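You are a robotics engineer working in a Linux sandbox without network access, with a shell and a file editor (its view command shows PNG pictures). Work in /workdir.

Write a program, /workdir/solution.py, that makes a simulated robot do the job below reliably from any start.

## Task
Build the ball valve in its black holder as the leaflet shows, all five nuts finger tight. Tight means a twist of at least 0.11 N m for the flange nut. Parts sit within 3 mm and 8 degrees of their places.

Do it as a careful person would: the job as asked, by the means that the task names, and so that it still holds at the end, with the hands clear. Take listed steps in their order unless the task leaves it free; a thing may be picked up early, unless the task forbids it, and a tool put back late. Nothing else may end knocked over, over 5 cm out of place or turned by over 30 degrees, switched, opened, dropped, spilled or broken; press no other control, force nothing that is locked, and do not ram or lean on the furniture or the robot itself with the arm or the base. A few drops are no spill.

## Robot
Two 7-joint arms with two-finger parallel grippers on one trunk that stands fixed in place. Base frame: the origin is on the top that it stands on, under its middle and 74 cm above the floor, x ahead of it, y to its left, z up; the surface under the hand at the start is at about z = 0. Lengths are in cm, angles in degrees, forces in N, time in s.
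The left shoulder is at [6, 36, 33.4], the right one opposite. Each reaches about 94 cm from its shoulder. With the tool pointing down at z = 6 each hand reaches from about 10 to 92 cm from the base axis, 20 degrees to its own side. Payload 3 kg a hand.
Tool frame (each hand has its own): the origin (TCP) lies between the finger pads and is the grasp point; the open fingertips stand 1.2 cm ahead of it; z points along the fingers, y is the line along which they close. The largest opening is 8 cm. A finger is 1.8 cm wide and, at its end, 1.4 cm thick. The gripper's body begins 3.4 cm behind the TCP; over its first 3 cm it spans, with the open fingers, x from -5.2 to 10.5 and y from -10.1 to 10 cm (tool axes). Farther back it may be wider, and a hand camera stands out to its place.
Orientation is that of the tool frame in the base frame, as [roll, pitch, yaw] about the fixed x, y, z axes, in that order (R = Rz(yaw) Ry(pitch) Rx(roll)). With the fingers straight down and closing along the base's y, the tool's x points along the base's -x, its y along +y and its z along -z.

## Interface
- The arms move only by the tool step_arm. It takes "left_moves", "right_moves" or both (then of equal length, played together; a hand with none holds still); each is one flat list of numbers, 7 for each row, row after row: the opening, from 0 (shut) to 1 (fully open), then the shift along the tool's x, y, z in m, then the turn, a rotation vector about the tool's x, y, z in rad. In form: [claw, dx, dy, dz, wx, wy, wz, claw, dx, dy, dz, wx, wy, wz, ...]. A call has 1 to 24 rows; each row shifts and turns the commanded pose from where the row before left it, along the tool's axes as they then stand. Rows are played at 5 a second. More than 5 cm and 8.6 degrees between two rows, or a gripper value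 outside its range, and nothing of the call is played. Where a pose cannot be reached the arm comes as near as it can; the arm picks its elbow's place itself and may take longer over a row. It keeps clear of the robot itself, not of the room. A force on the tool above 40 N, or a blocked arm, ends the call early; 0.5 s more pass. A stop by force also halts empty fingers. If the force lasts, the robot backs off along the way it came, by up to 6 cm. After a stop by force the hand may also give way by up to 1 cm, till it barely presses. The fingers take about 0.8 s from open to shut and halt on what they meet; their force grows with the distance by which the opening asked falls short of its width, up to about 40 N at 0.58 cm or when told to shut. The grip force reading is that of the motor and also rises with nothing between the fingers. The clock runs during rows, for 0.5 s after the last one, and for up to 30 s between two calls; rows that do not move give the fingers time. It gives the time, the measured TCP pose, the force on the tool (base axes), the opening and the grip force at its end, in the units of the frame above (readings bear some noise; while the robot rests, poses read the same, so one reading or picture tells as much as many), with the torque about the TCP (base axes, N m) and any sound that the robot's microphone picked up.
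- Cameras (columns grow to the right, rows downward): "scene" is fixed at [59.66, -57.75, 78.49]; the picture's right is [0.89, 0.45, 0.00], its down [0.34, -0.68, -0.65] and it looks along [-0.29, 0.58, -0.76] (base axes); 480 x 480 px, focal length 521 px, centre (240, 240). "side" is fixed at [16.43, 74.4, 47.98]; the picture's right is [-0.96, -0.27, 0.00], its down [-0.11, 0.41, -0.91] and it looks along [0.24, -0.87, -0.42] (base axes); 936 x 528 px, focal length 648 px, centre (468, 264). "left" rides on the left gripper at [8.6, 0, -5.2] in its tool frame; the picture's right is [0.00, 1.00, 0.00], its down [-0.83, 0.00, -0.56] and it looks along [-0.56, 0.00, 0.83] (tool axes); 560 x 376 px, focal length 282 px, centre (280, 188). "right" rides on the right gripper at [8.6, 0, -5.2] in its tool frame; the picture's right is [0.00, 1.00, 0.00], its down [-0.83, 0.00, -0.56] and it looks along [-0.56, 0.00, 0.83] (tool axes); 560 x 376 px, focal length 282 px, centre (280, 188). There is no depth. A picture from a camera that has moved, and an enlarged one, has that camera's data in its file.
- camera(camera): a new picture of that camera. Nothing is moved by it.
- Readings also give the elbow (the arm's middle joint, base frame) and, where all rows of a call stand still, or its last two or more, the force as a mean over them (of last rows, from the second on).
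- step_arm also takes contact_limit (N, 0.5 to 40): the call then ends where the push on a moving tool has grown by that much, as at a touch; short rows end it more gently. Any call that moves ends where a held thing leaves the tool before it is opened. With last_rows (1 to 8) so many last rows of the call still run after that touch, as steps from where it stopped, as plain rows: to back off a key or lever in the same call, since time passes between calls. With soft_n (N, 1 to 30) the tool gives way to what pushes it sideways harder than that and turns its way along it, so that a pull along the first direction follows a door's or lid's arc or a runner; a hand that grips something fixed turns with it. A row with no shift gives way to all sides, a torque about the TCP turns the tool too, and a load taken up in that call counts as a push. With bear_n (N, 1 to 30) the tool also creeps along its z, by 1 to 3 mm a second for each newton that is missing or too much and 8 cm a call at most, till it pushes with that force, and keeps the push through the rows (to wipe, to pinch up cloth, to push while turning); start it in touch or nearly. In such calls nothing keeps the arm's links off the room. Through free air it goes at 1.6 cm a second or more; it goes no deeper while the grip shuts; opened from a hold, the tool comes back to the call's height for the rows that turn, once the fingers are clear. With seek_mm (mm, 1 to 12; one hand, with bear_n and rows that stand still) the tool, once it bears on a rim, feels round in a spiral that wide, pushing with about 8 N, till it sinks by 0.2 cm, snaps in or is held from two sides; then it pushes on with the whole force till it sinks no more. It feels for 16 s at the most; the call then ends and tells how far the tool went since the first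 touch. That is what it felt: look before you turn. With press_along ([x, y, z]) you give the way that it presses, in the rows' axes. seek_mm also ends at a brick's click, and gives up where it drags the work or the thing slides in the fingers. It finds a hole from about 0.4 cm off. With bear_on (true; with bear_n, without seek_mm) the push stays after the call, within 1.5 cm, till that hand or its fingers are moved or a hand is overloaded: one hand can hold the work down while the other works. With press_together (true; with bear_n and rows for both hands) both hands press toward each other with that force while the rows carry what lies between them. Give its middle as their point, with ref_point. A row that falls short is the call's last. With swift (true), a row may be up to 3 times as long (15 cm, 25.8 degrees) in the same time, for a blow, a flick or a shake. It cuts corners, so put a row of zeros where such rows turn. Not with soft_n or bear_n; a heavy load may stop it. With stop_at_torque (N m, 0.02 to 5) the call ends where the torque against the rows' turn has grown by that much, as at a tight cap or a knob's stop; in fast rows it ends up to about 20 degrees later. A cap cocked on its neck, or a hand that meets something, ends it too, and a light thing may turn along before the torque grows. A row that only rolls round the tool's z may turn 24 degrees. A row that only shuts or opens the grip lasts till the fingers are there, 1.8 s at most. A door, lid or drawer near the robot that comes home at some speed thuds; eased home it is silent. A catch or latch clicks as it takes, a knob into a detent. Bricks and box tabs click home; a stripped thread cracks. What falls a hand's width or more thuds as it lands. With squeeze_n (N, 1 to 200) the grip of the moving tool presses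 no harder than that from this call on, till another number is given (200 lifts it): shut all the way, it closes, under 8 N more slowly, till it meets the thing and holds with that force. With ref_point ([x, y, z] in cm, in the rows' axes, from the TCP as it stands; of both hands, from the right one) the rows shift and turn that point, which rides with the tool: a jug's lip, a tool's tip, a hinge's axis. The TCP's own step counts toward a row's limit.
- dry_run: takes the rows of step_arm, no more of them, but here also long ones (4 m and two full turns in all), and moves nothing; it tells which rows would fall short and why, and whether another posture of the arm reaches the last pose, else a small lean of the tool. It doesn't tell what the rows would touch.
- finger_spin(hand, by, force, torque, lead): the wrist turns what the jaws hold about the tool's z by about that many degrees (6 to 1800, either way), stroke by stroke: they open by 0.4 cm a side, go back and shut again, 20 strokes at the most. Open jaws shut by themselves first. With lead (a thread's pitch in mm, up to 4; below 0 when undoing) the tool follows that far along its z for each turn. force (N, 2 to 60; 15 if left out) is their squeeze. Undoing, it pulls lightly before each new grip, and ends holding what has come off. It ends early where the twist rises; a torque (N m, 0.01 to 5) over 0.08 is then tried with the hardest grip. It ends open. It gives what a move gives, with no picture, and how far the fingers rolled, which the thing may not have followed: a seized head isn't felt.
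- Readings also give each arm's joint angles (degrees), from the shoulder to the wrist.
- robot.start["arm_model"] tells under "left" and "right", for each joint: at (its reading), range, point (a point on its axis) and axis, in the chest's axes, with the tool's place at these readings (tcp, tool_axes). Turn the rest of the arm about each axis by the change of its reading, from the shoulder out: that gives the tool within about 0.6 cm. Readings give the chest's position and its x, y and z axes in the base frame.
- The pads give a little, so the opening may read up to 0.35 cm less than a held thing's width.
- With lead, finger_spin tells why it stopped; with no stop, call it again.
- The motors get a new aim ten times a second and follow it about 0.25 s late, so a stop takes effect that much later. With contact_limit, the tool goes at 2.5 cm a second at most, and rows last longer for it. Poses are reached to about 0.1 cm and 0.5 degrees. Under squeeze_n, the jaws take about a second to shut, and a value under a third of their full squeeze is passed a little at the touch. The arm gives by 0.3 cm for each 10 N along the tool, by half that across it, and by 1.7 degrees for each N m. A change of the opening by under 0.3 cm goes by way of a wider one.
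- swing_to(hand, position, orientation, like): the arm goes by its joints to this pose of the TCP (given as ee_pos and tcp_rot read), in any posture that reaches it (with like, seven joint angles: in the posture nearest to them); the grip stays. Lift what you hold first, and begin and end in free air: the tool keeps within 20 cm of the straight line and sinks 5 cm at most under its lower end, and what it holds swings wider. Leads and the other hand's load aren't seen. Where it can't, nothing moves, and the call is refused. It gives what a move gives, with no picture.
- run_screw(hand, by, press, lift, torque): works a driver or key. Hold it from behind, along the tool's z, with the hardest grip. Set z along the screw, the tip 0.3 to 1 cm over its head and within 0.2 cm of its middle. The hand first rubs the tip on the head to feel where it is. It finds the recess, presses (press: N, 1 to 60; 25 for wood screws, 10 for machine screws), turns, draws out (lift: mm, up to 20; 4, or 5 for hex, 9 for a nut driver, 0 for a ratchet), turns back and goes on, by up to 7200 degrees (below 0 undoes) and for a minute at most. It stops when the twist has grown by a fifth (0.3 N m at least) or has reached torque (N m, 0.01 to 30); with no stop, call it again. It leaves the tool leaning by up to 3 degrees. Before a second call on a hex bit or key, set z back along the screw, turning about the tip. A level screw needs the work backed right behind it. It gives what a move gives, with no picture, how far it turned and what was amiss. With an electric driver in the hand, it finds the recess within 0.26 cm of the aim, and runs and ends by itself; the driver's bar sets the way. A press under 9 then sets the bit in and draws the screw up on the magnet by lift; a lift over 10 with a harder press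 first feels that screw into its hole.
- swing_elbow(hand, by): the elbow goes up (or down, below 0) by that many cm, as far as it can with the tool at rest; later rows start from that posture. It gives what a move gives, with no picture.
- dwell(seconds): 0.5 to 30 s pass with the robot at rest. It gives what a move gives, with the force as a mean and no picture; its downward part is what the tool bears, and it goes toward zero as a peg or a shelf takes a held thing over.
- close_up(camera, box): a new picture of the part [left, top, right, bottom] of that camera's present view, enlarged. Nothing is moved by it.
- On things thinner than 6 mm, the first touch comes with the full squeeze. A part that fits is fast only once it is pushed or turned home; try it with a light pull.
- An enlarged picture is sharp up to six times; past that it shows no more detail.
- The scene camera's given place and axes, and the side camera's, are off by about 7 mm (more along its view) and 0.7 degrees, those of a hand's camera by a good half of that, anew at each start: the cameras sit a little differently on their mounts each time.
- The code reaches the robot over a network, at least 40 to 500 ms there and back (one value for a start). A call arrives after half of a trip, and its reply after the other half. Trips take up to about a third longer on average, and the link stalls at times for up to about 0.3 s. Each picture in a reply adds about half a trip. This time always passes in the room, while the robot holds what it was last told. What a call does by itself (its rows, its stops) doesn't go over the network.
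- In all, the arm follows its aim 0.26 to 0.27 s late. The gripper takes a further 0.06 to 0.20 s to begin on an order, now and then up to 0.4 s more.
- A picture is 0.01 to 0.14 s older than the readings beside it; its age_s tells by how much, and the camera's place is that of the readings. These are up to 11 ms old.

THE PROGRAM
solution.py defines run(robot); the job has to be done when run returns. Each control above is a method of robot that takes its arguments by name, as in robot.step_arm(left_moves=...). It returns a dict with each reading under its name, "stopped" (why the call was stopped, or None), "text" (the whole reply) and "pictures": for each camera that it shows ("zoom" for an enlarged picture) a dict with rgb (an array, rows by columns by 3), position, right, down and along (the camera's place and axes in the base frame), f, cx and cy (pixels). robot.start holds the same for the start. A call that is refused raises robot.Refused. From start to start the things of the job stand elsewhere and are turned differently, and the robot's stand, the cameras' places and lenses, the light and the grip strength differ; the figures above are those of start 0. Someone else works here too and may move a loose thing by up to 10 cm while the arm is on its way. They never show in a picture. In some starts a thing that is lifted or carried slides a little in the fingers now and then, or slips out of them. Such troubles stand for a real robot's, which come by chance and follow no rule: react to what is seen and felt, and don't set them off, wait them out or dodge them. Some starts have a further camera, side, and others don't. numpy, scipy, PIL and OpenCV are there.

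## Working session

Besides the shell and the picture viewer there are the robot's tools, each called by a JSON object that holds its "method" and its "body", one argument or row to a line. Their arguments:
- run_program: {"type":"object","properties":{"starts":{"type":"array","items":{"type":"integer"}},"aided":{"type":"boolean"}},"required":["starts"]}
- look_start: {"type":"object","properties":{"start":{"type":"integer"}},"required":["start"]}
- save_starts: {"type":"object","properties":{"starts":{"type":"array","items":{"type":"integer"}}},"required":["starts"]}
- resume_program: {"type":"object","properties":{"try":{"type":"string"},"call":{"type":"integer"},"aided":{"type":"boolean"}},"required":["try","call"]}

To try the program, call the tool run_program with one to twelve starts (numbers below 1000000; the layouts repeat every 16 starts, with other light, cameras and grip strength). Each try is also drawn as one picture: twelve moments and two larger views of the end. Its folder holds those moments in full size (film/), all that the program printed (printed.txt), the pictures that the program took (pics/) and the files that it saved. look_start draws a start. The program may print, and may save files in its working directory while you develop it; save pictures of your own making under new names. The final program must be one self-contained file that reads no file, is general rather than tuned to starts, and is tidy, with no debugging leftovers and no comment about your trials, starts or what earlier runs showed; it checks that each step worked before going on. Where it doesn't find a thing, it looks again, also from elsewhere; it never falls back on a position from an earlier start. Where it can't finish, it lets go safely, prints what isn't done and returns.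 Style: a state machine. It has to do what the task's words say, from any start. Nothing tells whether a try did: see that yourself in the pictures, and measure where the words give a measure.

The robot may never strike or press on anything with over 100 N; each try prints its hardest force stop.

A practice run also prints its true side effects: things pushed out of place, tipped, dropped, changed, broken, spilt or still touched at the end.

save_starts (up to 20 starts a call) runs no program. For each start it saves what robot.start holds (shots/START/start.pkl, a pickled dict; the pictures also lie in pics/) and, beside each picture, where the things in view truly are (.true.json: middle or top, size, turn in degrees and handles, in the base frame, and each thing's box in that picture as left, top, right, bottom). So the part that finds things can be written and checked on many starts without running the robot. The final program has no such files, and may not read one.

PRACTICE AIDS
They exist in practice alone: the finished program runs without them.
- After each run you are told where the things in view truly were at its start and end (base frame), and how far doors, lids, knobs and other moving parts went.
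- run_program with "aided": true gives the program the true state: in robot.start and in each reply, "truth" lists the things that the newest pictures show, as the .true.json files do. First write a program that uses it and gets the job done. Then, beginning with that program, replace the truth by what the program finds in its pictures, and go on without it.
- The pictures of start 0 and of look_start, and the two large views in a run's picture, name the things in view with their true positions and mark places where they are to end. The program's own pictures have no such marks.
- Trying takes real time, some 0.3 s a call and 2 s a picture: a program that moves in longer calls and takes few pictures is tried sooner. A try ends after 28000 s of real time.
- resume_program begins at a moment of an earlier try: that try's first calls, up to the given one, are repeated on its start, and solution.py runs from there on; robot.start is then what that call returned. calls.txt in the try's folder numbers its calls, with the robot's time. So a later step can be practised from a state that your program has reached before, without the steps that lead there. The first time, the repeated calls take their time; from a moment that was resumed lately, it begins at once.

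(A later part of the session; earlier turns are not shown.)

```bash
cd /workdir; cat src/l_job.py
```

```text
# ---------------------------------------------------------------- the job


@dataclass(eq=False)
class Step:
    """One part of the leaflet.  The heights are counted from its place, which is in the holder's frame."""
    kind: Kind
    place: np.ndarray
    entry: float  # where it first meets what guides it
    release: float  # from where it finds home by itself
    on_stem: bool = False


def lever_place(yaw=0.0, sag=0.0):
    """The lever on the stem.  Till its nut is tight, its end hangs down by some degrees."""
    return turn(Z, yaw) @ shift(z=11.05 + 0.02 * sag) @ turn(Y, sag) @ shift(x=-HUB)


STUD_NUTS = [Step(NUT, shift(*stud, 7.98), 1.35, 0.95) for stud in STUDS]
STEPS = [
    Step(SEAT, shift(-1.9, 0, 4), 4.15, 1.9),
    Step(SEAT, shift(1.9, 0, 4), 4.15, 1.9),
    Step(BALL, shift(z=4), 5.0, 0.3),
    Step(THRUST_WASHER, shift(z=6.0), 7.35, 4.3, True),
    Step(GASKET, shift(z=6.4), 2.45, 1.5),
    Step(BONNET, shift(z=7.3), 6.65, 1.5, True),
    *STUD_NUTS,
    Step(PACKING_RING, shift(z=8.87), 4.7, 1.5, True),
    Step(BUSH, shift(z=9.9), 3.95, 0.6, True),
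    Step(LEVER, lever_place(), 2.65, 0.35, True),
    Step(STEEL_WASHER, shift(z=11.7), 1.6, 1.1, True),
    Step(NUT, shift(z=12.4), 1.4, 1.0, True),
]
STEM_TOP = 13.15
SAGS = (0, 3.5, 7)
LEVER_YAW = 2.5  # the last nut drags the stem clockwise through the play in the lever's hole; this evens that out
SETBACKS = 12  # how often one step may go wrong


class Job:
    """The state machine.  Each state does one thing, checks it and returns the next state."""

    def __init__(self, robot):
        self.todo = list(STEPS)
        self.bench = Bench(robot, [step.kind for step in STEPS])
        self.setbacks = 0
        self.spot = None  # where the present part lies
        self.passed = []  # spots whose parts could not be taken
        self.tried = []  # ways of taking it that failed
        self.arm = self.grip = None
        self.held = None  # the part's pose in the tool's frame
        self.placing = self.twin = None  # how the hand will put it in
        self.placed = None  # where it was seen after that
        self.doubtful = []  # the stud nuts that may have eased since they were tightened
        self.rounds = 0  # how many of them have been tried again
        self.squared = False  # whether the stem is known to stand along the pipe

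    @property
    def step(self):
        return self.todo[0]

    @property
    def kind(self):
        return self.step.kind

    def run(self):
        state = self.orient
        while state:
            state = self.advance(state)

    def advance(self, state):
        try:
            state = state()
        except Exception as trouble:
            print(f"{self.kind.name if self.todo else 'at the end'}: {trouble}")
            self.setbacks += 1
            state = self.recover
        return self.give_up if state and self.setbacks > SETBACKS else state

    def next_state(self):
        if not self.bench.calibrated:
            return self.orient
        if self.held is not None:
            return self.put_down
        if self.placed is not None:
            return self.inspect
        if self.doubtful:
            return self.go_round
        if not self.todo:
            return self.finish
        return self.square_up if self.kind is LEVER and not self.squared else self.find

    # ------------------------------------------------------------ states

    def orient(self):
        self.bench.find_fixtures()
        return self.survey

    def survey(self):
        """Note where the parts lie.  The ball is tall, so its place has to be known exactly from the start."""
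        self.bench.survey(self.bench.table(), [kind for kind in KINDS if kind is not SEAT])
        self.bench.find(BALL)
        return self.find

    def find(self):
        others = [spot for spot in self.bench.spots if spot.kind is self.kind and spot not in self.passed]
        self.spot = self.bench.find(self.kind, self.passed if others else [])
        return self.pick

    def pick(self):
        """Take the part in a grip that lets it be put in or, failing that, be laid somewhere better."""
        bench, kind, refused = self.bench, self.kind, []
        for options, onward in self.ways_to_pick(self.spot.pose, bench.terrain(self.spot)):
            options = [option for option in options if not any(map(option.like, refused))]
            options.sort(key=lambda option: sum(map(option.like, self.tried)))
            if reach := self.approach(options, self.goal(0)[:3, 3]):
                break
            refused += options
        else:
            self.passed.append(self.spot)
            raise Trouble("it cannot be reached")
        view = bench.close_view(self.arm, apply(reach.part, reach.grip.centre), min(2 * kind.reach + 2, 10))
        part = fit(kind.shape, reach.part, self.spot.views + [view], (0.1, 0.1, 0.05, 2, 2, 3), (0.2, 0.12, 0.07, 0.05))
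        if support(kind.shape, part, [view], 0.1) < 0.6 * kind.clarity:
            raise Trouble("it has moved")
        self.tried.append(reach)
        self.close_on(reach, part)
        bench.spots, self.placed = [spot for spot in bench.spots if spot is not self.spot], None
        self.haul(shift(z=2) @ self.arm.aim, step=0.5)
        self.haul(shift(z=HOVER - 2) @ self.arm.aim)
        self.measure_held()
        self.tried = []
        return onward

    def carry(self):
        """Bring the part to just above its place."""
        terrain = self.bench.terrain()
        options = reachable(self.arm, place_options(self.grip, self.held, self.goals(), terrain), self.step.entry + 3)
        self.placing = self.bring(diverse(options, 4), self.goal(self.step.entry + 1.3) @ inverse(self.goal(0)), terrain)
        if self.placing is None:
            raise Trouble("its place cannot be reached")
        self.twin = inverse(self.goal(0)) @ self.placing.part
        if self.measure_held():
            self.setbacks += 1
            return self.carry
        return self.insert

    def insert(self):
        """Lower the part onto or into its place, and let go."""
        arm, step = self.arm, self.step
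        nudges = [(0, 0), (0, 0)] + [radius * n for radius in (0.08, 0.16) for n in hexagon(1).normals]
        for attempt, nudge in enumerate(nudges):
            if step.on_stem:
                self.measure_stem([self.bench.close_view(arm, apply(self.bench.holder, [0, 0, 11.5]), 5)])
            heights = [step.entry + 0.65, step.entry + 0.35, *np.linspace(step.entry + 0.1, self.placing.lift + 0.03, 5)]
            way = [shift(*nudge) @ self.tool(height) for height in heights]
            if not arm.move(way[0], step=0.25, contact_limit=4) and not arm.home_in(way[1], step=0.15, contact_limit=4):
                arm.home_in(*way[2:], step=0.15, contact_limit=4)
            self.check_grip()
            if attempt in ((0, 1, 2) if step.kind is NUT else (1,)) and not self.grip.thin and not self.is_in():
                arm.feel_in()
                self.check_grip()
            if self.is_in():
                self.placed = arm.pose @ self.held
                self.let_go(self.placing.opening)
                return self.check
            self.haul(at_height(arm.aim, self.tool(step.entry + 1.3)[2, 3]), step=0.5)
            if self.measure_held():
                self.setbacks += 1
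                return self.carry
        self.squared = False
        raise Trouble("it does not go in")

    def check(self):
        """Draw back and see where the part has come to rest."""
        point, views = apply(self.goal(0), self.kind.focus), []
        for rise in (6, 10):
            self.arm.move(shift(z=rise) @ self.arm.aim)
            views.append(self.bench.close_view(self.arm, point + 2.5 * Z * (point[2] < 10), 10))
        return self.inspect(views)

    def inspect(self, views=()):
        """Look at the part's place, from further sides while there is doubt."""
        bench, kind, views = self.bench, self.kind, list(views)
        point, worth, home = apply(self.goal(0), kind.focus), 0.0, False
        for arm in [self.arm] * 5 + [bench.other(self.arm)] * 2:
            if len(views) > 1:
                self.measure_stem(views)
                self.placed, worth = self.seek_placed(views)
                home = self.height(self.placed) < (self.step.release + 0.15 if kind is NUT else 0.22) \
                    and tilt_of(self.placed) < 11
            if len(views) > 4 or len(views) > 2 and home and worth > 0.7 or home and worth > 0.8:
                break
            if view := bench.look(arm, point + 2.5 * Z * (point[2] < 10), 12, views):
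                views.append(bench.blocked(view))
        if worth > 0.6 and home:
            return self.tick_off if kind is not NUT else self.steady if self.step.on_stem else self.screw
        self.squared = False
        if worth <= 0.6:
            self.placed = None
            bench.survey_round(point)
            raise Trouble("it is not in its place")
        self.spot = Spot(self.placed[:3, 3], {kind: (self.placed, worth)}, views)
        self.setbacks += 1
        return self.pick

    def square_up(self):
        """Turn the ball along the pipe by the square of its stem, so that the lever will fit."""
        bench, yaw = self.bench, self.stem_yaw()
        if reach := self.approach(squaring_options(bench, self.ball)):
            self.arm.sink_to(reach.raised)
            self.arm.set_opening(0)
            gripped = abs(self.arm.opening - reach.grip.width) < 0.12
            if gripped:
                self.swivel(-yaw)
                bench.built[BALL.shape] = [bench.holder @ turn(Z, -yaw) @ inverse(bench.holder) @ self.ball]
            self.arm.set_opening(reach.opening)
            self.arm.move(shift(z=HOVER) @ self.arm.aim)
            if not gripped:
                raise Trouble("the square of the stem was missed")
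        self.squared = True
        return self.find

    def steady(self):
        """Keep the lever along the pipe with one hand, so that the stem cannot turn with its nut."""
        self.fork_lever(self.measure_lever())
        return self.screw

    def screw(self):
        home = self.goal(0)
        if self.step.on_stem:
            home[:2, 3] = (home + self.placed)[:2, 3] / 2
        self.placed = self.fasten(self.placed, home).nut
        if self.step is STUD_NUTS[-1]:
            self.doubtful = [0, 1, 2]
        return self.tick_off

    def go_round(self):
        """Tightening one stud nut eases the others, so go round till each bears its twist without giving."""
        nuts, index = self.bench.built[NUT.shape], self.doubtful[0]
        spanner = self.fasten(nuts[index], self.bench.holder @ STUD_NUTS[index].place)
        nuts[index] = spanner.nut
        self.rounds += 1
        self.doubtful.pop(0)
        if spanner.given > 7 and self.rounds < 8:
            self.doubtful = [(index + k) % 4 for k in (1, 2, 3)]
        return self.next_state()

    def put_down(self):
        """Lay the part on an open stretch of the table, upright if the grip allows."""
        terrain = self.bench.terrain()
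        option = self.bring(self.ways_to_lay(terrain), shift(z=2), terrain)
        if option is None:
            raise Trouble("there is no place to lay it")
        self.haul(shift(z=0.03) @ option.raised, step=0.2, contact_limit=4)
        self.let_go(option.opening)
        self.bench.spots.append(Spot(option.part[:3, 3], {self.kind: (option.part, 1.5)}))
        self.setbacks += 1
        return self.next_state()

    def tick_off(self):
        self.bench.built.setdefault(self.kind.shape, []).append(self.placed)
        self.bench.wanted.remove(self.kind)
        self.bench.chart()
        self.todo.pop(0)
        self.setbacks, self.passed, self.placed = 0, [], None
        return self.next_state()

    def recover(self):
        self.free_lever()
        return self.next_state()

    def finish(self):
        """Let go of the lever, see that it lies along the pipe and take the hands away."""
        self.free_lever()
        yaw = self.measure_lever()
        if abs(yaw - LEVER_YAW) > 3:
            self.fork_lever(yaw)
            raise Trouble("the lever had to be set straight")
        self.withdraw()
        print("The valve is built.")

    def give_up(self):
        """Lay down what is held, take the hands away and say what is left."""
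        for action in (self.free_lever, self.put_down, self.lower_and_release, self.withdraw):
            if self.held is not None or action in (self.free_lever, self.withdraw):
                    action()
        left = ["the stud nuts' last tightening"] * bool(self.doubtful) + [step.kind.name for step in self.todo]
        print("Not done:", ", ".join(left or ["setting the lever along the pipe"]))

    # ------------------------------------------------------------ places

    @property
    def ball(self):
        return self.bench.built[BALL.shape][0]

    def stem_yaw(self):
        return wrap(yaw_of(self.ball) - yaw_of(self.bench.holder), 180)

    def goal(self, height):
        """The pose that the part should have at this height above its place."""
        holder, step = self.bench.holder, self.step
        pose = shift(z=height) @ holder @ step.place
        if not step.on_stem:
            return pose
        along = min(step.kind.lowest(pose), STEM_TOP) - self.ball[2, 3]
        lean = (apply(self.ball, along * Z) - holder[:3, 3]) * [1, 1, 0]
        return frame(lean * (np.clip((height - 2.5) / 2, 0, 1) if step.kind is BONNET else 1)) @ pose

    def goals(self):
        return Goals(self.goal(0) @ np.array(self.kind.twins), np.zeros(len(self.kind.twins)), self.step.release)

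    def tool(self, height):
        return self.goal(height) @ self.twin @ inverse(self.held)

    def height(self, part):
        return (apply(part, self.kind.focus) - apply(self.goal(0), self.kind.focus))[2]

    def is_in(self):
        return self.height(self.arm.pose @ self.held) < self.step.release + 0.15

    def ways_to_pick(self, part, terrain):
        """Lists of ways to pick the part, each with the state that follows; firm grips come first."""
        bench, kind = self.bench, self.kind
        poses = part @ np.array(kind.twins)
        exact = [grip for grip in grips_of(kind) if grip.exact]
        for least_bite in (0.6, 0.35):
            yield plan(bench, exact, poses, least_bite, self.goals(), terrain), self.carry
            rests = bench.resting_places(kind, bench.arms_for(part[:3, 3])[0], terrain)
            yield plan(bench, grips_of(kind), poses, least_bite, rests, terrain), self.put_down

    def ways_to_lay(self, terrain):
        """Ways to lay the held part down.  If it has to lie on its side, it matters how it can be taken from there."""
        def prospect(option):
            onward = (options[0].cost for options, _ in self.ways_to_pick(option.part, terrain) if options)
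            return option.cost + (next(onward, 20) if tilt_of(option.part) > 60 else 0)

        options = place_options(self.grip, self.held, self.bench.resting_places(self.kind, self.arm, terrain), terrain)
        options = diverse(reachable(self.arm, cheapest(options, 150), 6), 6)
        return sorted(options, key=prospect) if options and tilt_of(options[0].part) > 60 else options

    # ------------------------------------------------------------ moves

    def approach(self, options, *points):
        """Go to hover over the first of the options that an arm really reaches."""
        for option in options:
            self.bench.use(option.arm, option.tool[:3, 3], *points)
            self.arm, self.grip = option.arm, option.grip
            if self.arm.get_above(option.raised, option.joints):
                self.arm.claw = min(option.opening, WIDE_OPEN)
                if not self.arm.move(shift(z=HOVER) @ option.raised):
                    return option
        return None

    def close_on(self, reach, part):
        arm = self.arm
        tool = shift(z=reach.lift) @ part @ inverse(reach.part) @ reach.tool
        arm.sink_to(tool)
        if arm.pose[2, 3] > tool[2, 3] + 0.3:
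            raise Trouble("the fingers met something")
        if reach.grip.thin and reach.lift:  # the tips have to brush what the part lies on
            arm.move(shift(z=-0.15) @ arm.aim)
        arm.set_opening(0)
        if abs(arm.opening - reach.grip.width + 0.1) > 0.3:
            arm.set_opening(reach.opening)
            raise Trouble("the grip missed")
        self.held = reach.grip.centred(inverse(arm.pose) @ part)

    def haul(self, *poses, **options):
        """Move with the part in hand."""
        stopped = self.arm.move(*poses, **options)
        self.check_grip()
        return stopped

    def check_grip(self):
        if self.arm.opening < 0.3:
            point = self.arm.pose[:3, 3]
            self.let_go(WIDE_OPEN)
            self.bench.survey_round(point)
            raise Trouble("it slipped out")

    def bring(self, options, rise, terrain):
        """Carry the part to hover over the first of the options in reach, by a low way if any of them has one."""
        for low, option in itertools.product((True, False), options):
            hover = rise @ option.tool
            self.bench.use(self.arm, hover[:3, 3])
            if low:
                way = self.low_way(hover, option.joints, terrain)
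                arrived = way[-1][2, 3] < 2 * CRUISE and self.arm.can_move(*way, option.raised) and not self.haul(*way)
            else:
                arrived = self.arm.get_above(option.raised, option.joints)
                self.check_grip()
            if arrived and not self.haul(hover):
                return option
        return None

    def low_way(self, goal, joints, terrain):
        """Poses that lead to above the goal, no higher than they have to be."""
        arm = self.arm
        way = arm.chain.forward(np.linspace(arm.joints, arm.chain.solve(goal[None], joints[None])[0][0], 61))[0]
        way[0], way[-1] = arm.aim, goal
        load = apply(self.held, np.vstack([self.kind.shape.hull, self.kind.shape.rims[0]]))
        gaps = np.minimum(terrain.hand_gaps(way, self.grip.width), terrain.gaps(way, load))[:, 2]
        needed = ndimage.maximum_filter1d(way[:, 2, 3] - gaps + max(2, 0.4 * self.kind.reach), 9)  # long parts may swing
        needed[0], needed[-1] = max(needed[0], way[0, 2, 3]), max(needed[-1], goal[2, 3])
        return [at_height(pose, z) for pose, z in zip(way[::4], np.maximum.accumulate(needed)[::4])]

    def let_go(self, opening):
        self.arm.set_opening(opening)
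        self.held = None

    def lower_and_release(self):
        gap = self.bench.terrain().gaps(self.arm.aim[None], apply(self.held, self.kind.shape.hull))[0, 0]
        self.arm.move(shift(z=0.2 - gap) @ self.arm.aim, step=0.25, contact_limit=4)
        self.let_go(self.grip.width + 1)

    def withdraw(self):
        for arm in sorted(self.bench.arms, key=lambda arm: arm is not self.bench.active):
            if arm.parked is None:
                arm.park(arm.base + 50 * X)

    def swivel(self, degrees):
        """Turn the hand about the stem."""
        holder = self.bench.holder
        turns = [holder @ turn(Z, part) @ inverse(holder) for part in np.linspace(0, degrees, 2 + int(abs(degrees) / 4))]
        if self.arm.move(*[change @ self.arm.aim for change in turns[1:]], step=0.7, turn_step=4):
            raise Trouble("the stem does not turn")

    def fork_lever(self, yaw):
        """Set the fingers loosely round the lever's end, which must stay free to rise, and turn it along the pipe."""
        bench = self.bench
        reach = self.approach(steadying_options(bench, bench.holder @ lever_place(yaw, SAGS[1])))
        if reach is None:
            raise Trouble("the lever cannot be held")
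        self.arm.steadying = True
        if self.arm.sink_to(reach.tool):
            raise Trouble("the fingers met the lever")
        self.arm.set_opening(reach.grip.width + 0.25)
        self.swivel(LEVER_YAW - yaw)
        bench.built[LEVER.shape] = [bench.holder @ lever_place(LEVER_YAW, SAGS[1])]
        bench.chart()

    def free_lever(self):
        for arm in self.bench.arms:
            if arm.steadying:
                self.bench.use(arm, arm.pose[:3, 3])
                arm.set_opening(arm.claw + 2)
                arm.steadying = False
                self.bench.chart()
                arm.move(shift(z=HOVER) @ arm.aim, step=1.5)

    def fasten(self, nut, home):
        reach = self.approach(spin_options(self.bench, nut, home))
        if reach is None:
            raise Trouble("the fingers cannot get at the nut")
        spanner = Spanner(self.bench, reach, nut)
        spanner.fasten()
        return spanner

    # ------------------------------------------------------------ measuring

    def measure_held(self):
        """See whether the part has slid or tipped between the fingers; follow it and say so if it has."""
        kind, tool = self.kind, self.arm.pose
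        before = tool @ self.held
        view = self.bench.close_view(self.arm, apply(before, kind.focus) - 0.4 * Z, min(2 * kind.reach + 3, 12))
        after = slid(kind, before, apply(before, self.grip.centre), tool[:3, 1], view)
        if kind is BALL:  # its cup hides which way its bore runs
            worths = [best_fit(kind, [after @ turn(Z, yaw)], [view], (0.05, 0.05, 0.05, 1, 1, 3))[1] for yaw in (0, 90)]
            after = after @ turn(Z, 90) if worths[1] > max(worths[0] + 0.04, 0.7) else after
        if after is before or apply(inverse(tool) @ after, kind.shape.hull)[:, 2].min() > FINGERTIP:
            return False
        self.held = inverse(tool) @ after
        if support(kind.shape, after, [view], 0.06) < 0.7 * kind.clarity:
            raise Trouble("it has shifted in the fingers")
        return True

    def measure_stem(self, views):
        """Follow the ball, which is free to turn and to lean a little."""
        bench = self.bench
        if BALL.shape in bench.built:
            load = [] if self.held is None else [(self.kind.shape, self.arm.pose @ self.held)]
            upright = bench.holder @ shift(z=4) @ turn(Z, self.stem_yaw())
            spread = (0.03, 0.03, 0.02, 1.5, 1.5, 0 if self.squared else 3 if BONNET.shape in bench.built else 15)
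            clear = [view.without(BALL.shape, load) for view in views]
            bench.built[BALL.shape] = [fit(BALL.shape, self.ball, clear, spread, (0.2, 0.12, 0.07, 0.05, 0.04), upright)]

    def measure_lever(self):
        """Look at the lever on the stem and return its turn from the pipe."""
        bench, views = self.bench, []
        middle = apply(bench.holder @ lever_place(), -2 * X)
        for arm in [bench.active] * 2 + [bench.other(bench.active)] * 2:
            if view := bench.look(arm, middle, 17, views):
                views.append(bench.blocked(view).without(LEVER.shape))
            if len(views) > 1:
                poses = [bench.holder @ lever_place(yaw, sag) for yaw in np.arange(-45, 46, 1.5) for sag in SAGS]
                found = [pose for _, pose in search(LEVER.shape, poses, views, grid(0, 1), LEVER.grain)[:3]]
                lever, worth = best_fit(LEVER, found, views, (0.1, 0.15, 0.15, 1, 2, 1))
                if worth > 0.7:
                    bench.built[LEVER.shape] = [lever]
                    return yaw_of(inverse(bench.holder) @ lever)
        raise Trouble("the lever is not to be seen")

    def seek_placed(self, views):
        """The pose of the part that has been let go, at home unless it is plainly higher, and its merit."""
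        kind, goal = self.kind, self.goal(0)
        poses = [goal @ turn(Z, yaw) for yaw in (range(0, 60, 10) if kind is NUT else [0])]
        if kind is LEVER:
            poses = [goal @ inverse(lever_place()) @ lever_place(yaw, sag) for yaw in range(-9, 10, 3) for sag in SAGS]
        offsets = grid(0.1, 0.1, np.arange(0, self.step.entry + 0.5, 0.1))
        low, high = ([pose for _, pose in search(kind.shape, poses, views, each, kind.grain)[:2]]
                     for each in (grid(0, 1), offsets))
        home = best_fit(kind, low, views, (0.05, 0.05, 0.04, 1, 1, 3))
        elsewhere = best_fit(kind, high, views, (0.05, 0.05, 0.15, 3, 3, 6))
        best = elsewhere if elsewhere[1] > home[1] + 0.08 else home
        if best[1] < 0.75 and len(views) > 2:
            askew = [goal @ frame(kind.focus) @ turn(axis, tilt) @ shift(*-np.array(kind.focus))
                     for tilt in (7, 14, 21, 28) for axis in circle(2).sample(0.8)[1] @ np.eye(2, 3)]
            offsets = grid(0.4, 0.2, np.arange(0.2, self.step.entry + 1, 0.2))
            found = [pose for _, pose in search(kind.shape, askew, views, offsets, 1.5 * kind.grain)[:4]]
            tipped = best_fit(kind, found, views, (0.2, 0.2, 0.2, 5, 5, 6))
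            best = tipped if tipped[1] > max(best[1] + 0.15, 0.75) else best
        return best


def run(robot):
    Job(robot).run()
```

```bash
cd /workdir; cat src/a_head.py src/c_parts.py
```

```text
"""Assemble the ball valve in its holder with two arms.

Lengths are in cm and angles in degrees.  Poses are 4 x 4 matrices in the base frame.
"""
import contextlib
import copy
import functools
import itertools
from dataclasses import dataclass, field, replace

import cv2
import numpy as np
from scipy import ndimage
from scipy.spatial.transform import Rotation

# ---------------------------------------------------------------- geometry

X, Y, Z = np.eye(3)


def unit(v):
    v = np.asarray(v, float)
    return v / np.sqrt((v * v).sum(-1, keepdims=True) + 1e-24)


def frame(origin=(0, 0, 0), rotation=None):
    pose = np.eye(4)
    pose[:3, 3] = origin
    if rotation is not None:
        pose[:3, :3] = rotation
    return pose


def shift(x=0.0, y=0.0, z=0.0):
    return frame((x, y, z))


def turn(axis, degrees):
    return frame(rotation=cv2.Rodrigues(unit(axis) * np.radians(degrees))[0])


def inverse(pose):
    return frame(-pose[:3, :3].T @ pose[:3, 3], pose[:3, :3].T)


def apply(pose, points):
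    return np.asarray(points, float) @ pose[:3, :3].T + pose[:3, 3]


def rotvec(rotation):
    return Rotation.from_matrix(rotation[:3, :3]).as_rotvec()


def angle_of(rotation):
    return np.degrees(np.arccos(np.clip((np.trace(rotation[:3, :3]) - 1) / 2, -1, 1)))


def angle_between(a, b):
    return np.degrees(np.arccos(np.clip(unit(a) @ unit(b), -1, 1)))


def yaw_of(pose):
    return np.degrees(np.arctan2(pose[1, 0], pose[0, 0]))


def tilt_of(pose):
    return angle_between(pose[:3, 2], Z)


def wrap(degrees, period=360.0):
    return (degrees + period / 2) % period - period / 2


def distance(a, b):
    return float(np.linalg.norm(a[:3, 3] - b[:3, 3]))


def align(a, b):
    """The shortest turn that takes direction a to direction b."""
    axis = np.cross(a, b)
    if np.linalg.norm(axis) < 1e-9:
        axis = np.cross(a, X if abs(a[0]) < 0.9 else Y)
    return turn(axis, angle_between(a, b))


def nudged(pose, step):
    """The pose shifted by step[:3] and turned about its origin by step[3:] (rad), in base axes."""
    return frame(pose[:3, 3] + step[:3], cv2.Rodrigues(np.array(step[3:], float))[0] @ pose[:3, :3])


def between(a, b, share):
    return nudged(a, share * np.r_[b[:3, 3] - a[:3, 3], rotvec(b[:3, :3] @ a[:3, :3].T)])


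# ---------------------------------------------------------------- the holder, its trays and the leaflet
# The holder's frame: x along the pipe, y toward the leaflet, z = 0 on the table.

CORNERS = ((1, 1), (-1, -1), (1, -1), (-1, 1))
STUDS = [(3.5 * a, 1.9 * b) for a, b in CORNERS]
FLANGE = rectangle(9, 5.6, 0.95)
ON_SIDE = turn(Y, 90)


def holder_shape(outlines):
    """The holder with the housing; without outlines, only its round marks count as edges."""
    top = "t" if outlines else ""
    cavity = (rectangle(4.75, 4.2),)
    return Shape([
        Slab(rectangle(15.8, 9.8), 0, 1.3, edges=top),
        Slab(rectangle(5.8, 5.2), 1.3, 5.6, cavity, ""),
        Slab(FLANGE, 5.55, 6.25, cavity, top + "h" * outlines),
        Slab(hexagon(3.2), 2.4, 5.9, edges="", pose=shift(z=4) @ ON_SIDE),
        Slab(hexagon(3.2), -5.9, -2.4, edges="", pose=shift(z=4) @ ON_SIDE),
        Slab(circle(1.38), 1.3, 2.1, edges="t"),
        *[Slab(circle(0.97, 6.8 * a, 3.8 * b), 1.3, 1.35, edges="t") for a, b in CORNERS],
        *[Slab(circle(0.8, *stud), 6.3, 8.55, edges="s") for stud in STUDS],
        *[Slab(circle(0.6, *stud), 8.5, 8.72, edges="t") for stud in STUDS],
    ], 0.3 if outlines else 0.12)


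HOLDER, HOLDER_MARKS = holder_shape(True), holder_shape(False)


def fittings(*entries):
    return Shape([Slab(outline, 0.8, top) for outline, top in entries], 1.0)


SEAT_RACKS, BALL_CUP = ((-16.5, -6.5), (-23, -6.5)), (-31, -6.5)
TRAYS = Shape([Slab(rectangle(26, 23, x=x), 0, 0.8) for x in (-25.5, 25.5)], 1.0)
RACKS = fittings((rectangle(4.2, 4.6, 0.3, *BALL_CUP), 4.6), *[(rectangle(1.7, 4.9, 0.3, *at), 2.1) for at in SEAT_RACKS])
SHOULDERS = fittings(*[(circle(2.7, -16.5, y), 1.6) for y in (1, 7.5)])  # the levels at which washers lie on their pegs
PEGS = fittings(*[(rectangle(0.6, 4, 0, x, 4), 1.7) for x in (-29.6, -24.4)],
                (circle(1.5, -16.5, 1), 1.6), (circle(1.15, -16.5, 1), 2.15),
                (circle(1.2, -16.5, 7.5), 1.6), (circle(0.7, -16.5, 7.5), 2.05),
                *[(circle(0.7, 15.9 + 4.8 * k, 1.5), 1.25) for k in range(5)],
                *[(circle(1.1, x, -6), 1.2) for x in (29, 34.5)],
                *[(rectangle(0.6, 1.6, 0, x, 7.75), 1.6) for x in (19, 28.5)],
                *[(circle(0.7, x + 12.2 * a, 10.7 * b), 0.85) for x in (-25.5, 25.5) for a, b in CORNERS])

# The leaflet's frame lies in the middle of its lower edge.
LEAFLET = Shape([Slab(rectangle(42, 30, y=15), -0.3, 0, edges="t", pose=turn(X, 60))], 1.0)
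LEAFLET_STAND = Shape([Slab(rectangle(42, 19.5 - y, y=(19.5 + y) / 2), 0, min(1.9 * y + 1.9, 27), edges="")
                       for y in range(14)], 2.0)

# ---------------------------------------------------------------- the robot's own bodies


def block(x, y, z):
    return Slab(rectangle(x[1] - x[0], y[1] - y[0], 0, np.mean(x), np.mean(y)), *z, edges="")


def finger_blocks(opening):
    return [block((-half, half), sorted((side * opening / 2, side * (opening / 2 + thickness))), z)
            for side in (1, -1)
            for half, thickness, z in ((0.9, 1.48, (-0.6, 1.2)), (1.0, 2.1, (-1.4, -0.6)), (1.1, 2.65, (-3.6, -1.4)))]


HAND_BLOCKS = [
    block((-2.1, 2.1), (-10.1, 10.1), (-6, -3.5)), block((-3.2, 3.2), (-10.1, 10.1), (-11, -6)),
    block((-5.2, -2.8), (-1.6, 1.6), (-8, -4.5)),
    block((2, 8), (-0.8, 0.8), (-9.5, -6.6)), block((7.5, 10.8), (-1.4, 1.4), (-8.2, -4.9)),
    Slab(circle(9.6), -16, -11, edges=""), Slab(circle(15), -30, -15, edges=""),
]
CAMERA = frame((8.63, 0, -5.15), np.array([[0, 1, 0], [-0.8267, 0, -0.5627], [-0.5627, 0, 0.8267]]).T)
TRUNK = Shape([Slab(circle(10), 0, 8), block((-8, 6.5), (-4, 4), (7, 10)), Slab(circle(5), 0, 60)], 2.0)
ARM_FOOT = Shape([Slab(rectangle(24, 19, 7, x=-4), 0, 6), Slab(circle(14), 0, 45)], 2.0)
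TRUNK_BERTH, ARM_BERTH = (Shape([Slab(circle(width), 0, 45)], 2.0) for width in (7.2, 20.4))  # the robot keeps out of these

# ---------------------------------------------------------------- the loose parts


@dataclass(eq=False)
class Kind:
    """One sort of part.  Its frame stands upright, with the origin where the part is best recognised."""
    name: str
    colour: str
    shape: Shape
    twins: list  # turns that leave the part looking the same
    rests: list  # attitudes in which it may be found
    clarity: float  # the share of its edges that a picture usually bears out
    grain: float = 0.07  # how finely its edges are searched for
    focus: tuple = (0, 0, 0)  # the point that has to be put in place most exactly

    @property
    def reach(self):
        return float(np.linalg.norm(self.shape.hull, axis=1).max())

    @property
    def stable(self):
        """The attitudes in which it rests on a level surface."""
        return [rest for rest in self.rests if not 1 < tilt_of(rest) < 85]

    def lowest(self, pose):
        return float(apply(pose, self.shape.hull)[:, 2].min())


def spun(attitudes, step, period=360):
    return [turn(Z, yaw) @ attitude for attitude in attitudes for yaw in np.arange(0, period, step)]


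def ring(name, colour, diameter, bore, height, clarity):
    shape = Shape([Slab(circle(diameter), -height / 2, height / 2, (circle(bore),), "tbh" + "s" * (height > 0.5))], 0.1)
    return Kind(name, colour, shape, spun([UPRIGHT, FLIPPED], 15),
                [UPRIGHT] + spun([turn(Y, 20), turn(Y, 40)], 30) + spun([ON_SIDE] * (height > 0.5), 20, 180), clarity)


UPRIGHT, FLIPPED = np.eye(4), turn(X, 180)
STUD_HOLES = [circle(0.93, *stud) for stud in STUDS]

SEAT = Kind("seat", "white",
            Shape([Slab(rectangle(3.8, 3.8, 0.58), -0.31, 0.31, (circle(2.25),), pose=ON_SIDE)]),
            spun([turn(X, roll) for roll in (0, 90, 180, 270)], 180),
            spun([UPRIGHT], 10, 180) + spun([ON_SIDE], 10, 90), 0.68, 0.1)
BALL = Kind("ball", "steel",
            BallShape([Slab(circle(0.93), -2.39, -1.8, edges="bs"), Slab(circle(1.75), 1.4, 1.83, edges="t"),
                       Slab(circle(1.19), 1.83, 6.54, edges="ts"), Slab(rectangle(0.81, 0.81), 6.54, 7.46, edges="ts"),
                       Slab(circle(0.77), 7.46, 9.15, edges="ts")], 1.81, 1.97),
            spun([UPRIGHT], 180),
            spun([UPRIGHT], 15, 180) + spun([turn(Y, 99) @ turn(Z, roll) for roll in (0, 90)], 7.5), 0.63, 0.14)
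THRUST_WASHER = ring("thrust washer", "black", 2.2, 1.3, 0.27, 0.78)
GASKET = Kind("gasket", "green",
              Shape([Slab(FLANGE, -0.1, 0.1, (rectangle(4.5, 3.92), *STUD_HOLES), "th")], 0.2),
              spun([UPRIGHT, FLIPPED], 180), spun([UPRIGHT, turn(Y, 11), turn(Y, -11)], 7.5, 180), 0.8, 0.15)
BONNET = Kind("bonnet", "brass",
              Shape([Slab(FLANGE, -0.75, 0, STUD_HOLES), Slab(circle(2.8), 0, 2.25, (circle(2.06),), "tsh")], 0.2),
              spun([UPRIGHT], 180), spun([UPRIGHT], 7.5, 180), 0.66, 0.15)
NUT = Kind("nut", "steel",
           Shape([Slab(circle(1.66), -0.6, -0.5, (circle(0.87),), "tbh"),
                  Slab(hexagon(1.3), -0.5, 0.55, (circle(0.87),), "tsh")], 0.1),
           spun([UPRIGHT], 60),
           spun([UPRIGHT, FLIPPED], 15, 60) + spun([turn(Y, 101) @ turn(Z, 30)], 15)
           + spun([turn(Y, 38) @ turn(Z, roll) for roll in (0, 30)], 30), 0.63)
PACKING_RING = ring("packing ring", "white", 2.0, 1.27, 0.74, 0.85)
BUSH = Kind("gland bush", "brass",
            Shape([Slab(circle(1.88), -0.65, -0.15, (circle(1.25),), "bs"),
                   Slab(circle(2.73), -0.15, 0.62, (circle(1.25),))], 0.1),
            spun([UPRIGHT], 15), [UPRIGHT, FLIPPED] + spun([turn(Y, 20), turn(Y, 40), ON_SIDE], 30), 0.83)
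HUB = -7.32
LEVER = Kind("lever", "red",
             Shape([Slab(rectangle(7.72, 1.93, 0.25), -0.26, 0.26, edges="tb"),
                    Slab(rectangle(3.2, 1.58, x=-5), -0.18, 0.18, edges="t"),
                    Slab(circle(2.56, HUB), -0.49, 0.49, (rectangle(0.86, 0.86, x=HUB),))], 0.15),
             [UPRIGHT, FLIPPED], spun([UPRIGHT, turn(X, 28), turn(X, -28)], 7.5), 0.7, 0.15, (HUB, 0, 0))
STEEL_WASHER = ring("steel washer", "steel", 2.15, 0.95, 0.2, 0.85)
KINDS = (SEAT, BALL, THRUST_WASHER, GASKET, BONNET, NUT, PACKING_RING, BUSH, LEVER, STEEL_WASHER)
```

```bash
cd /workdir; cat src/j_grips.py src/g_terrain.py
```

```text
# ---------------------------------------------------------------- grips

FINGERTIP = 1.2
HOVER = 4.5
STROKE = 60.0  # degrees that a nut is turned between two grips


@dataclass
class Pinch:
    """Where a part may be taken between the fingers, in the part's own frame."""
    centre: tuple
    width: float
    face: tuple  # half the level length and half the height of the faces that the pads meet
    depth: float  # how far the fingertips should reach past the centre
    slants: tuple  # pitches of the hand about the line along which the fingers close
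    yaws: tuple = (0,)
    rolls: tuple = (0,)  # tilts of that line against the part
    asides: tuple = (0,)  # shifts of the hand across its pads
    cost: float = 0.0
    exact: bool = True  # if not, the part may shift as the pads close, and has to be laid down and taken anew
    endwise: bool = False  # the fingers close along the part's axis


def either_way(*angles):
    return tuple(sorted({sign * angle for angle in angles for sign in (1, -1)}))


def toppled(centre, diameter, face, height, yaws=(0,)):
    """The pinches for a small round part that lies on its side or upside down."""
    return [Pinch(centre, diameter, face, 0.4, STEEP, yaws, asides=either_way(0, 0.4), cost=0.5, exact=False),
            Pinch((0, 0, 0), height, (0.4, 0.4 * diameter), 0.5, either_way(0, 15), yaws, either_way(0, 10),
                  cost=0.8, exact=False, endwise=True)]


LEVEL, LEANING = either_way(0, 4, 8, 12, 20), either_way(0, 10, 20, 30, 40)
STEEP = either_way(48, 56, 64, 72, 82, 100, 120, 135, 143)
ALL_ROUND = tuple(range(0, 180, 15))
PINCHES = {
    SEAT: [Pinch((0, 0, 1.5), 0.62, (1.2, 0.38), 0.6, LEANING, (90,)),
           Pinch((0, 0, 0.9), 3.8, (0.3, 0.5), 0.5, STEEP, cost=0.5, exact=False)],
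    BALL: [Pinch((0, 0, 7.0), 0.81, (0.4, 0.45), 0.2, LEANING, (0, 90)),
           Pinch((0, 0, 5.4), 1.19, (0, 0.5), 0.5, either_way(35, 48, 56, 64, 72), ALL_ROUND, cost=0.8),
           Pinch((0, 0, 3.4), 1.19, (0, 0.5), 0.6, either_way(64, 82, 100), ALL_ROUND, cost=0.8, exact=False)],
    THRUST_WASHER: [Pinch((0, 0, 0), 2.2, (0, 0.135), 0.45, LEVEL)],
    GASKET: [Pinch((x, 0, 0), 5.6, (0.5, 0.1), 0.5, LEVEL, rolls=either_way(0, 3, 6, 8, 10.5), cost=cost)
             for x, cost in ((3.0, 0), (2.4, 0.3), (1.5, 0.6), (0, 1))],
    BONNET: [Pinch((0, 0, 1.65), 2.8, (0, 0.6), 0.25, LEANING, ALL_ROUND)],
    NUT: [Pinch((0, 0, 0.05), 1.3, (0.35, 0.5), 0.25, LEANING),
          Pinch((0, 0, 0.05), 1.5, (0, 0.5), 0.25, LEANING, (30,), cost=0.5),
          *toppled((0, 0, -0.55), 1.66, (0, 0), 1.18, (0, 30))],
    PACKING_RING: [Pinch((0, 0, 0), 2.0, (0, 0.37), 0.22, LEANING), *toppled((0, 0, 0), 2.0, (0, 0.37), 0.76)],
    BUSH: [Pinch((0, 0, 0.25), 2.73, (0, 0.37), 0.3, LEANING), *toppled((0, 0, 0.25), 2.73, (0, 0.37), 1.28)],
    LEVER: [Pinch((x, 0, 0), 1.93, (0.9, 0.26), 0.6, LEANING, (yaw,), rolls, cost=cost, exact=rolls == (0,))
            for x, yaw, cost in ((-2.8, 0, 0), (-1.6, 0, 0.5), (0, 0, 1), (-2.8, 180, 2))
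            for rolls in ((0,), either_way(12, 22, 32))],
    STEEL_WASHER: [Pinch((0, 0, 0), 2.15, (0, 0.1), 0.3, LEVEL)],
}


class Grip:
    """One pinch with one attitude of the hand.  tool is the hand's pose in the part's frame."""

    def __init__(self, kind, pinch, yaw, slant, roll=0, aside=0):
        self.width, self.centre, self.exact = pinch.width, np.array(pinch.centre, float), pinch.exact
        self.cost = pinch.cost + abs(slant) / 90 + abs(roll) / 30 + abs(aside) / 2
        self.thin = 0 < pinch.face[1] < 0.15
        self.full_bite = np.clip(2 * pinch.face[1], 0.35, 0.6) if pinch.face[1] else 0.45
        level = frame(pinch.centre) @ turn(Z, yaw) @ turn(X, 90 * pinch.endwise)
        self.faces = apply(level, [[(a * pinch.face[0], side * pinch.width / 2, b * pinch.face[1])
                                    for a in (-1, 0, 1) for b in np.linspace(-1, 1, 7)] for side in (1, -1)])
        steep = slant not in LEANING + LEVEL
        depth = pinch.depth + pinch.width / 2 * abs(np.sin(np.radians(roll)))
        aside += 0 if steep else 0.4 * np.clip(slant / 30, -1, 1)
        self.tool = level @ turn(X, roll) @ pointing(0, slant) @ shift(aside, 0, depth - FINGERTIP)
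        away = -self.tool[:3, 2] if steep else level[:3, 2]
        opening = pinch.width * (1 + abs(roll) / 100) + 0.1
        fingers = Shape(finger_blocks(opening), 5.0)
        for _ in range(30):
            deeper = frame(-0.1 * away) @ self.tool
            if max(fingers.depth(apply(inverse(deeper), kind.shape.rims[0])).max(),
                   kind.shape.depth(apply(deeper, finger_points(opening))).max()) < 0:
                break
            self.tool = frame(0.05 * away) @ self.tool

    def bite(self, held):
        """How deep the faces lie between the pads, as a share of a full bite.  held: the part in the tool's frame."""
        x, _, z = np.moveaxis(apply(held, self.faces), -1, 0)
        return min(np.minimum(0.9 - np.abs(x), FINGERTIP - z).max(1).min() / self.full_bite, 1.0)

    def centred(self, held):
        """The part's pose in the tool's frame once the pads have closed on it."""
        centre = apply(held, self.centre)
        squared = align(held[:3, :3] @ self.tool[:3, 1], Y)
        return frame(centre * [1, 0, 1]) @ squared @ frame(-centre) @ held


@functools.cache
def grips_of(kind):
    grips = [Grip(kind, pinch, *way) for pinch in PINCHES[kind]
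             for way in itertools.product(pinch.yaws, pinch.slants, pinch.rolls, pinch.asides)]
    return [grip for grip in grips if grip.bite(inverse(grip.tool)) > 0.35]


@dataclass(eq=False)
class Reach:
    """A pose of the tool for picking or placing, and the pose of the part that goes with it."""
    tool: np.ndarray
    part: np.ndarray
    cost: float
    lift: float  # how much higher the hand has to stay so as to touch nothing
    grip: Grip
    opening: float
    arm: Arm = None
    joints: np.ndarray = None

    @property
    def raised(self):
        return shift(z=self.lift) @ self.tool

    @property
    def held(self):
        return inverse(self.raised) @ self.part

    def like(self, other):
        return self.arm is other.arm and angle_between(self.tool[:3, 2], other.tool[:3, 2]) < 15 \
            and angle_of(inverse(self.tool) @ other.tool) < 50 and distance(self.tool, other.tool) < 8


def lean_cost(tools):
    return np.degrees(np.arccos(np.clip(-tools[:, 2, 2], -1, 1))) / 70


def pick_options(grip, poses, least_bite, terrain):
    """The ways to close this grip on a part; poses are all the same to the eye."""
    tools = poses @ grip.tool
    usable = (tools[:, 2, 2] < -0.6) & (np.abs(tools[:, 2, 1]) < 0.6)
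    poses, tools, found = poses[usable], tools[usable], {}
    for spare, extra in ((0.6, 0.4), (1.4, 0.0)) if usable.any() else ():
        gaps = terrain.hand_gaps(tools, grip.width, grip.width + spare)
        lifts = np.maximum((-0.07 if grip.thin else 0.08) - gaps[:, 0], 0)
        costs = grip.cost + extra + lean_cost(tools) + (gaps[:, 1:] + lifts[:, None] < -0.02) @ [0.6, 0.2]
        for k, (pose, tool, lift, cost) in enumerate(zip(poses, tools, lifts, costs)):
            option = Reach(tool, pose, cost, lift, grip, grip.width + spare)
            bite = grip.bite(option.held)
            option.cost += 2.5 * (1 - bite)
            if bite > least_bite and (k not in found or option.cost < found[k].cost):
                found[k] = option
    return list(found.values())


def place_options(grip, held, goals, terrain):
    """The ways to bring the held part to one of the goals, or to just above it."""
    tools = goals.poses @ inverse(held)
    usable = (tools[:, 2, 2] < -0.3) & (np.abs(tools[:, 2, 1]) < 0.6)
    poses, tools = goals.poses[usable], tools[usable]
    if not usable.any():
        return []
    lifts = np.maximum(0.1 - terrain.hand_gaps(tools, grip.width, grip.width + 0.8), 0)
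    tight = lifts[:, 1] > goals.drop
    chosen = np.where(tight, lifts[:, 0], lifts[:, 1])
    costs = 0.4 * tight + 0.15 * (lifts[:, 2] > goals.drop) + 0.6 * chosen / goals.drop + 0.5 * lean_cost(tools)
    return [Reach(tool, pose, cost, lift, grip, grip.width + 0.8)
            for tool, pose, cost, lift in zip(tools, poses, costs + goals.costs[usable], chosen) if lift <= goals.drop]


def reachable(arm, options, above):
    """Those of the options that the arm reaches, also from so far above, with their postures; the best first."""
    if not options:
        return []
    tools = np.array([option.raised for option in options])
    joints, margins = arm.postures(np.concatenate([tools, shift(z=above) @ tools]))
    joints, margins = joints[:len(tools)], margins.reshape(2, -1).min(0)
    costs = 0.06 * np.maximum(18 - margins, 0) + 0.06 * np.abs(joints - arm.joints).max(1)
    found = [replace(option, cost=option.cost + cost, arm=arm, joints=posture)
             for option, cost, posture, margin in zip(options, costs, joints, margins) if margin > 4]
    return cheapest(found)


def cheapest(options, count=None):
    return sorted(options, key=lambda option: option.cost)[:count]


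def diverse(options, count):
    """The best options, passing over those that are much like a better one."""
    chosen = []
    for option in cheapest(options):
        if len(chosen) < count and not any(option.like(other) for other in chosen):
            chosen.append(option)
    return chosen


def plan(bench, grips, poses, least_bite, goals, terrain):
    """Ways to pick a part from which the same arm can bring it to one of the goals, the best first."""
    choices, plans = [], []
    for grip in grips:
        picks = cheapest(pick_options(grip, poses, least_bite, terrain))
        places = cheapest(place_options(grip, picks[0].held, goals, terrain), 40) if picks else []
        if places:
            choices.append((picks[0].cost + places[0].cost, picks, places))
    for least, picks, places in sorted(choices, key=lambda choice: choice[0]):
        if plans and least > cheapest(plans)[0].cost + (-0.2 if len(diverse(plans, 6)) == 6 else 1.0):
            break
        for arm in bench.arms:
            starts = reachable(arm, picks, 10)
            ends = reachable(arm, places, 8) if starts else []
            for start in starts if ends else []:
                onward = min(end.cost + 0.08 * np.abs(end.joints - start.joints).max() for end in ends)
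                plans.append(replace(start, cost=start.cost + onward + bench.awkwardness(arm, start.part[:3, 3])))
    return diverse(plans, 6)


def free_options(bench, options, point):
    """The options that an arm which is not steadying the lever reaches, the best first."""
    return cheapest([replace(option, cost=option.cost + bench.awkwardness(arm, point))
                     for arm in bench.arms if not arm.steadying for option in reachable(arm, options, 10)])


def spin_options(bench, nut, home):
    """Upright poses of the hand round a nut that is home, from which it can roll half a stroke either way."""
    grip, terrain, options = cheapest(grips_of(NUT))[0], bench.terrain(without=NUT.shape), []
    rolls = np.array([turn(Z, roll) for roll in np.linspace(-0.6, 0.7, 7) * STROKE])
    for yaw in range(0, 360, 10):
        tool = home @ turn(Z, yaw) @ grip.tool
        gaps = terrain.hand_gaps(tool @ rolls, 1.3, 2.1).min(0)
        if gaps[0] > 0:
            behind_stem = angle_between(tool[:2, 0], (bench.holder - home)[:2, 3]) < 45 and home[2, 3] < 10
            cost = (gaps[1:] < 0) @ [1.0, 0.3] + 0.4 * behind_stem
            options.append(Reach(tool, home, cost, max(nut[2, 3] - home[2, 3], 0), grip, 2.1))
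    return diverse([option for option in free_options(bench, options, nut[:3, 3])
                    if option.arm.chain.margin(option.joints, 6) > STROKE], 4)


def squaring_options(bench, ball):
    """Ways to take the square of the stem, above the gland bush."""
    terrain, options = bench.terrain(without=BALL.shape), []
    for yaw, slant in itertools.product(range(0, 360, 90), either_way(0, 10, 20)):
        grip = Grip(BALL, PINCHES[BALL][0], yaw, slant)
        lift = max(0.15 - terrain.hand_gaps(ball[None] @ grip.tool, 0.8, 2.4)[0, 0], 0)
        if lift < 0.4:
            options.append(Reach(ball @ grip.tool, ball, grip.cost + lift, lift, grip, 2.4))
    return diverse(free_options(bench, options, ball[:3, 3]), 4)


def steadying_options(bench, lever):
    """Ways to set the fingers as a fork round the lever's end, which leave room for the other hand above the stem."""
    terrain, options = bench.terrain(without=LEVER.shape), []
    for (yaw, side), slant, skew in itertools.product(((0, 1), (180, -1)), (25, 35, 45, 55, 65), either_way(0, 15, 25)):
        width = 1.93 + 2.3 * np.tan(np.radians(abs(skew))) / np.cos(np.radians(slant))
        grip = Grip(LEVER, Pinch((2.7, 0, 0), width, (0.9, 0.26), 1.2, ()), yaw + skew, side * slant)
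        if terrain.hand_gaps(lever[None] @ grip.tool, width + 2)[0, 2] > 0:
            cost = abs(slant - 55) / 30 + abs(skew) / 20 + 0.5 * (side > 0)
            options.append(Reach(lever @ grip.tool, lever, cost, 0.0, grip, width + 2))
    return reachable(max(bench.arms, key=lambda arm: arm.base @ lever[:3, 0]), options, 12)[:8]


# ---------------------------------------------------------------- keeping clear


def block_points(slab, spacing):
    """Points on a block's front face and along its edges, or all round a cylinder."""
    if slab.outline.radius:
        heights = np.linspace(slab.low, slab.high, 4)
        return np.array([[*xy, z] for xy in slab.outline.sample(spacing)[0] for z in heights])
    low, high = slab.hull().min(0), slab.hull().max(0)
    points = np.array(list(itertools.product(*(np.linspace(a, b, int(np.ceil((b - a) / spacing)) + 1)
                                               for a, b in zip(low, high)))))
    faces = (np.isclose(points, low) | np.isclose(points, high)).sum(1)
    return points[(faces >= 2) | np.isclose(points[:, 2], high[2])]


FINGER_POINTS = np.vstack([block_points(slab, spacing) for slab, spacing in zip(finger_blocks(0.002), (0.3, 0.5, 0.6) * 2)])
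BODY_POINTS = np.vstack([block_points(slab, spacing)
                         for slab, spacing in zip(HAND_BLOCKS, (0.6, 1.0, 0.8, 0.8, 0.8, 2.0, 2.5))])


def finger_points(opening):
    return FINGER_POINTS + np.outer(np.sign(FINGER_POINTS[:, 1]) * opening / 2, Y)


class Terrain:
    """Height maps of everything on the table, each grown sideways by one of the margins."""

    MARGINS = (0.1, 0.3, 0.8)
    CORNER, CELLS, CELL = np.array([-30.0, -105.0]), (1350, 2100), 0.1

    def __init__(self, bodies):
        self.maps = np.zeros((len(self.MARGINS), *self.CELLS), np.float32)
        hulls = [apply(pose, slab.hull()) for shape, pose in bodies for slab in shape.solids]
        for hull in sorted(hulls, key=lambda points: points[:, 2].max()):
            cells = (hull[:, :2] - self.CORNER)[:, ::-1] / self.CELL - 0.5
            polygon = cv2.convexHull(np.round(cells * 16).astype(np.int32))
            for heights, margin in zip(self.maps, self.MARGINS):
                cv2.fillConvexPoly(heights, polygon, hull[:, 2].max(), shift=4)
                cv2.polylines(heights, [polygon], True, hull[:, 2].max(), round(2 * margin / self.CELL) - 1, shift=4)

    def height(self, points, level=0):
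        cells = ((np.asarray(points)[..., :2] - self.CORNER) / self.CELL).astype(np.int32)
        return self.maps[level, np.clip(cells[..., 0], 0, self.CELLS[0] - 1), np.clip(cells[..., 1], 0, self.CELLS[1] - 1)]

    def gaps(self, poses, points):
        """For each pose and margin, how far the lowest of the points stays above what is under it."""
        placed = points @ poses[:, :3, :3].transpose(0, 2, 1) + poses[:, None, :3, 3]
        return np.stack([(placed[..., 2] - self.height(placed, level)).min(1) for level in range(len(self.MARGINS))], axis=1)

    def hand_gaps(self, poses, *openings):
        fingers = np.vstack([finger_points(opening) for opening in openings])
        return np.minimum(self.gaps(poses, fingers), self.gaps(poses, BODY_POINTS) - 0.15)

    def in_sight(self, point, eye):
        ray = point + np.outer(np.arange(3.0, np.linalg.norm(eye - point), 0.5), unit(eye - point))
        return bool((ray[:, 2] > self.height(ray, 2)).all())
```

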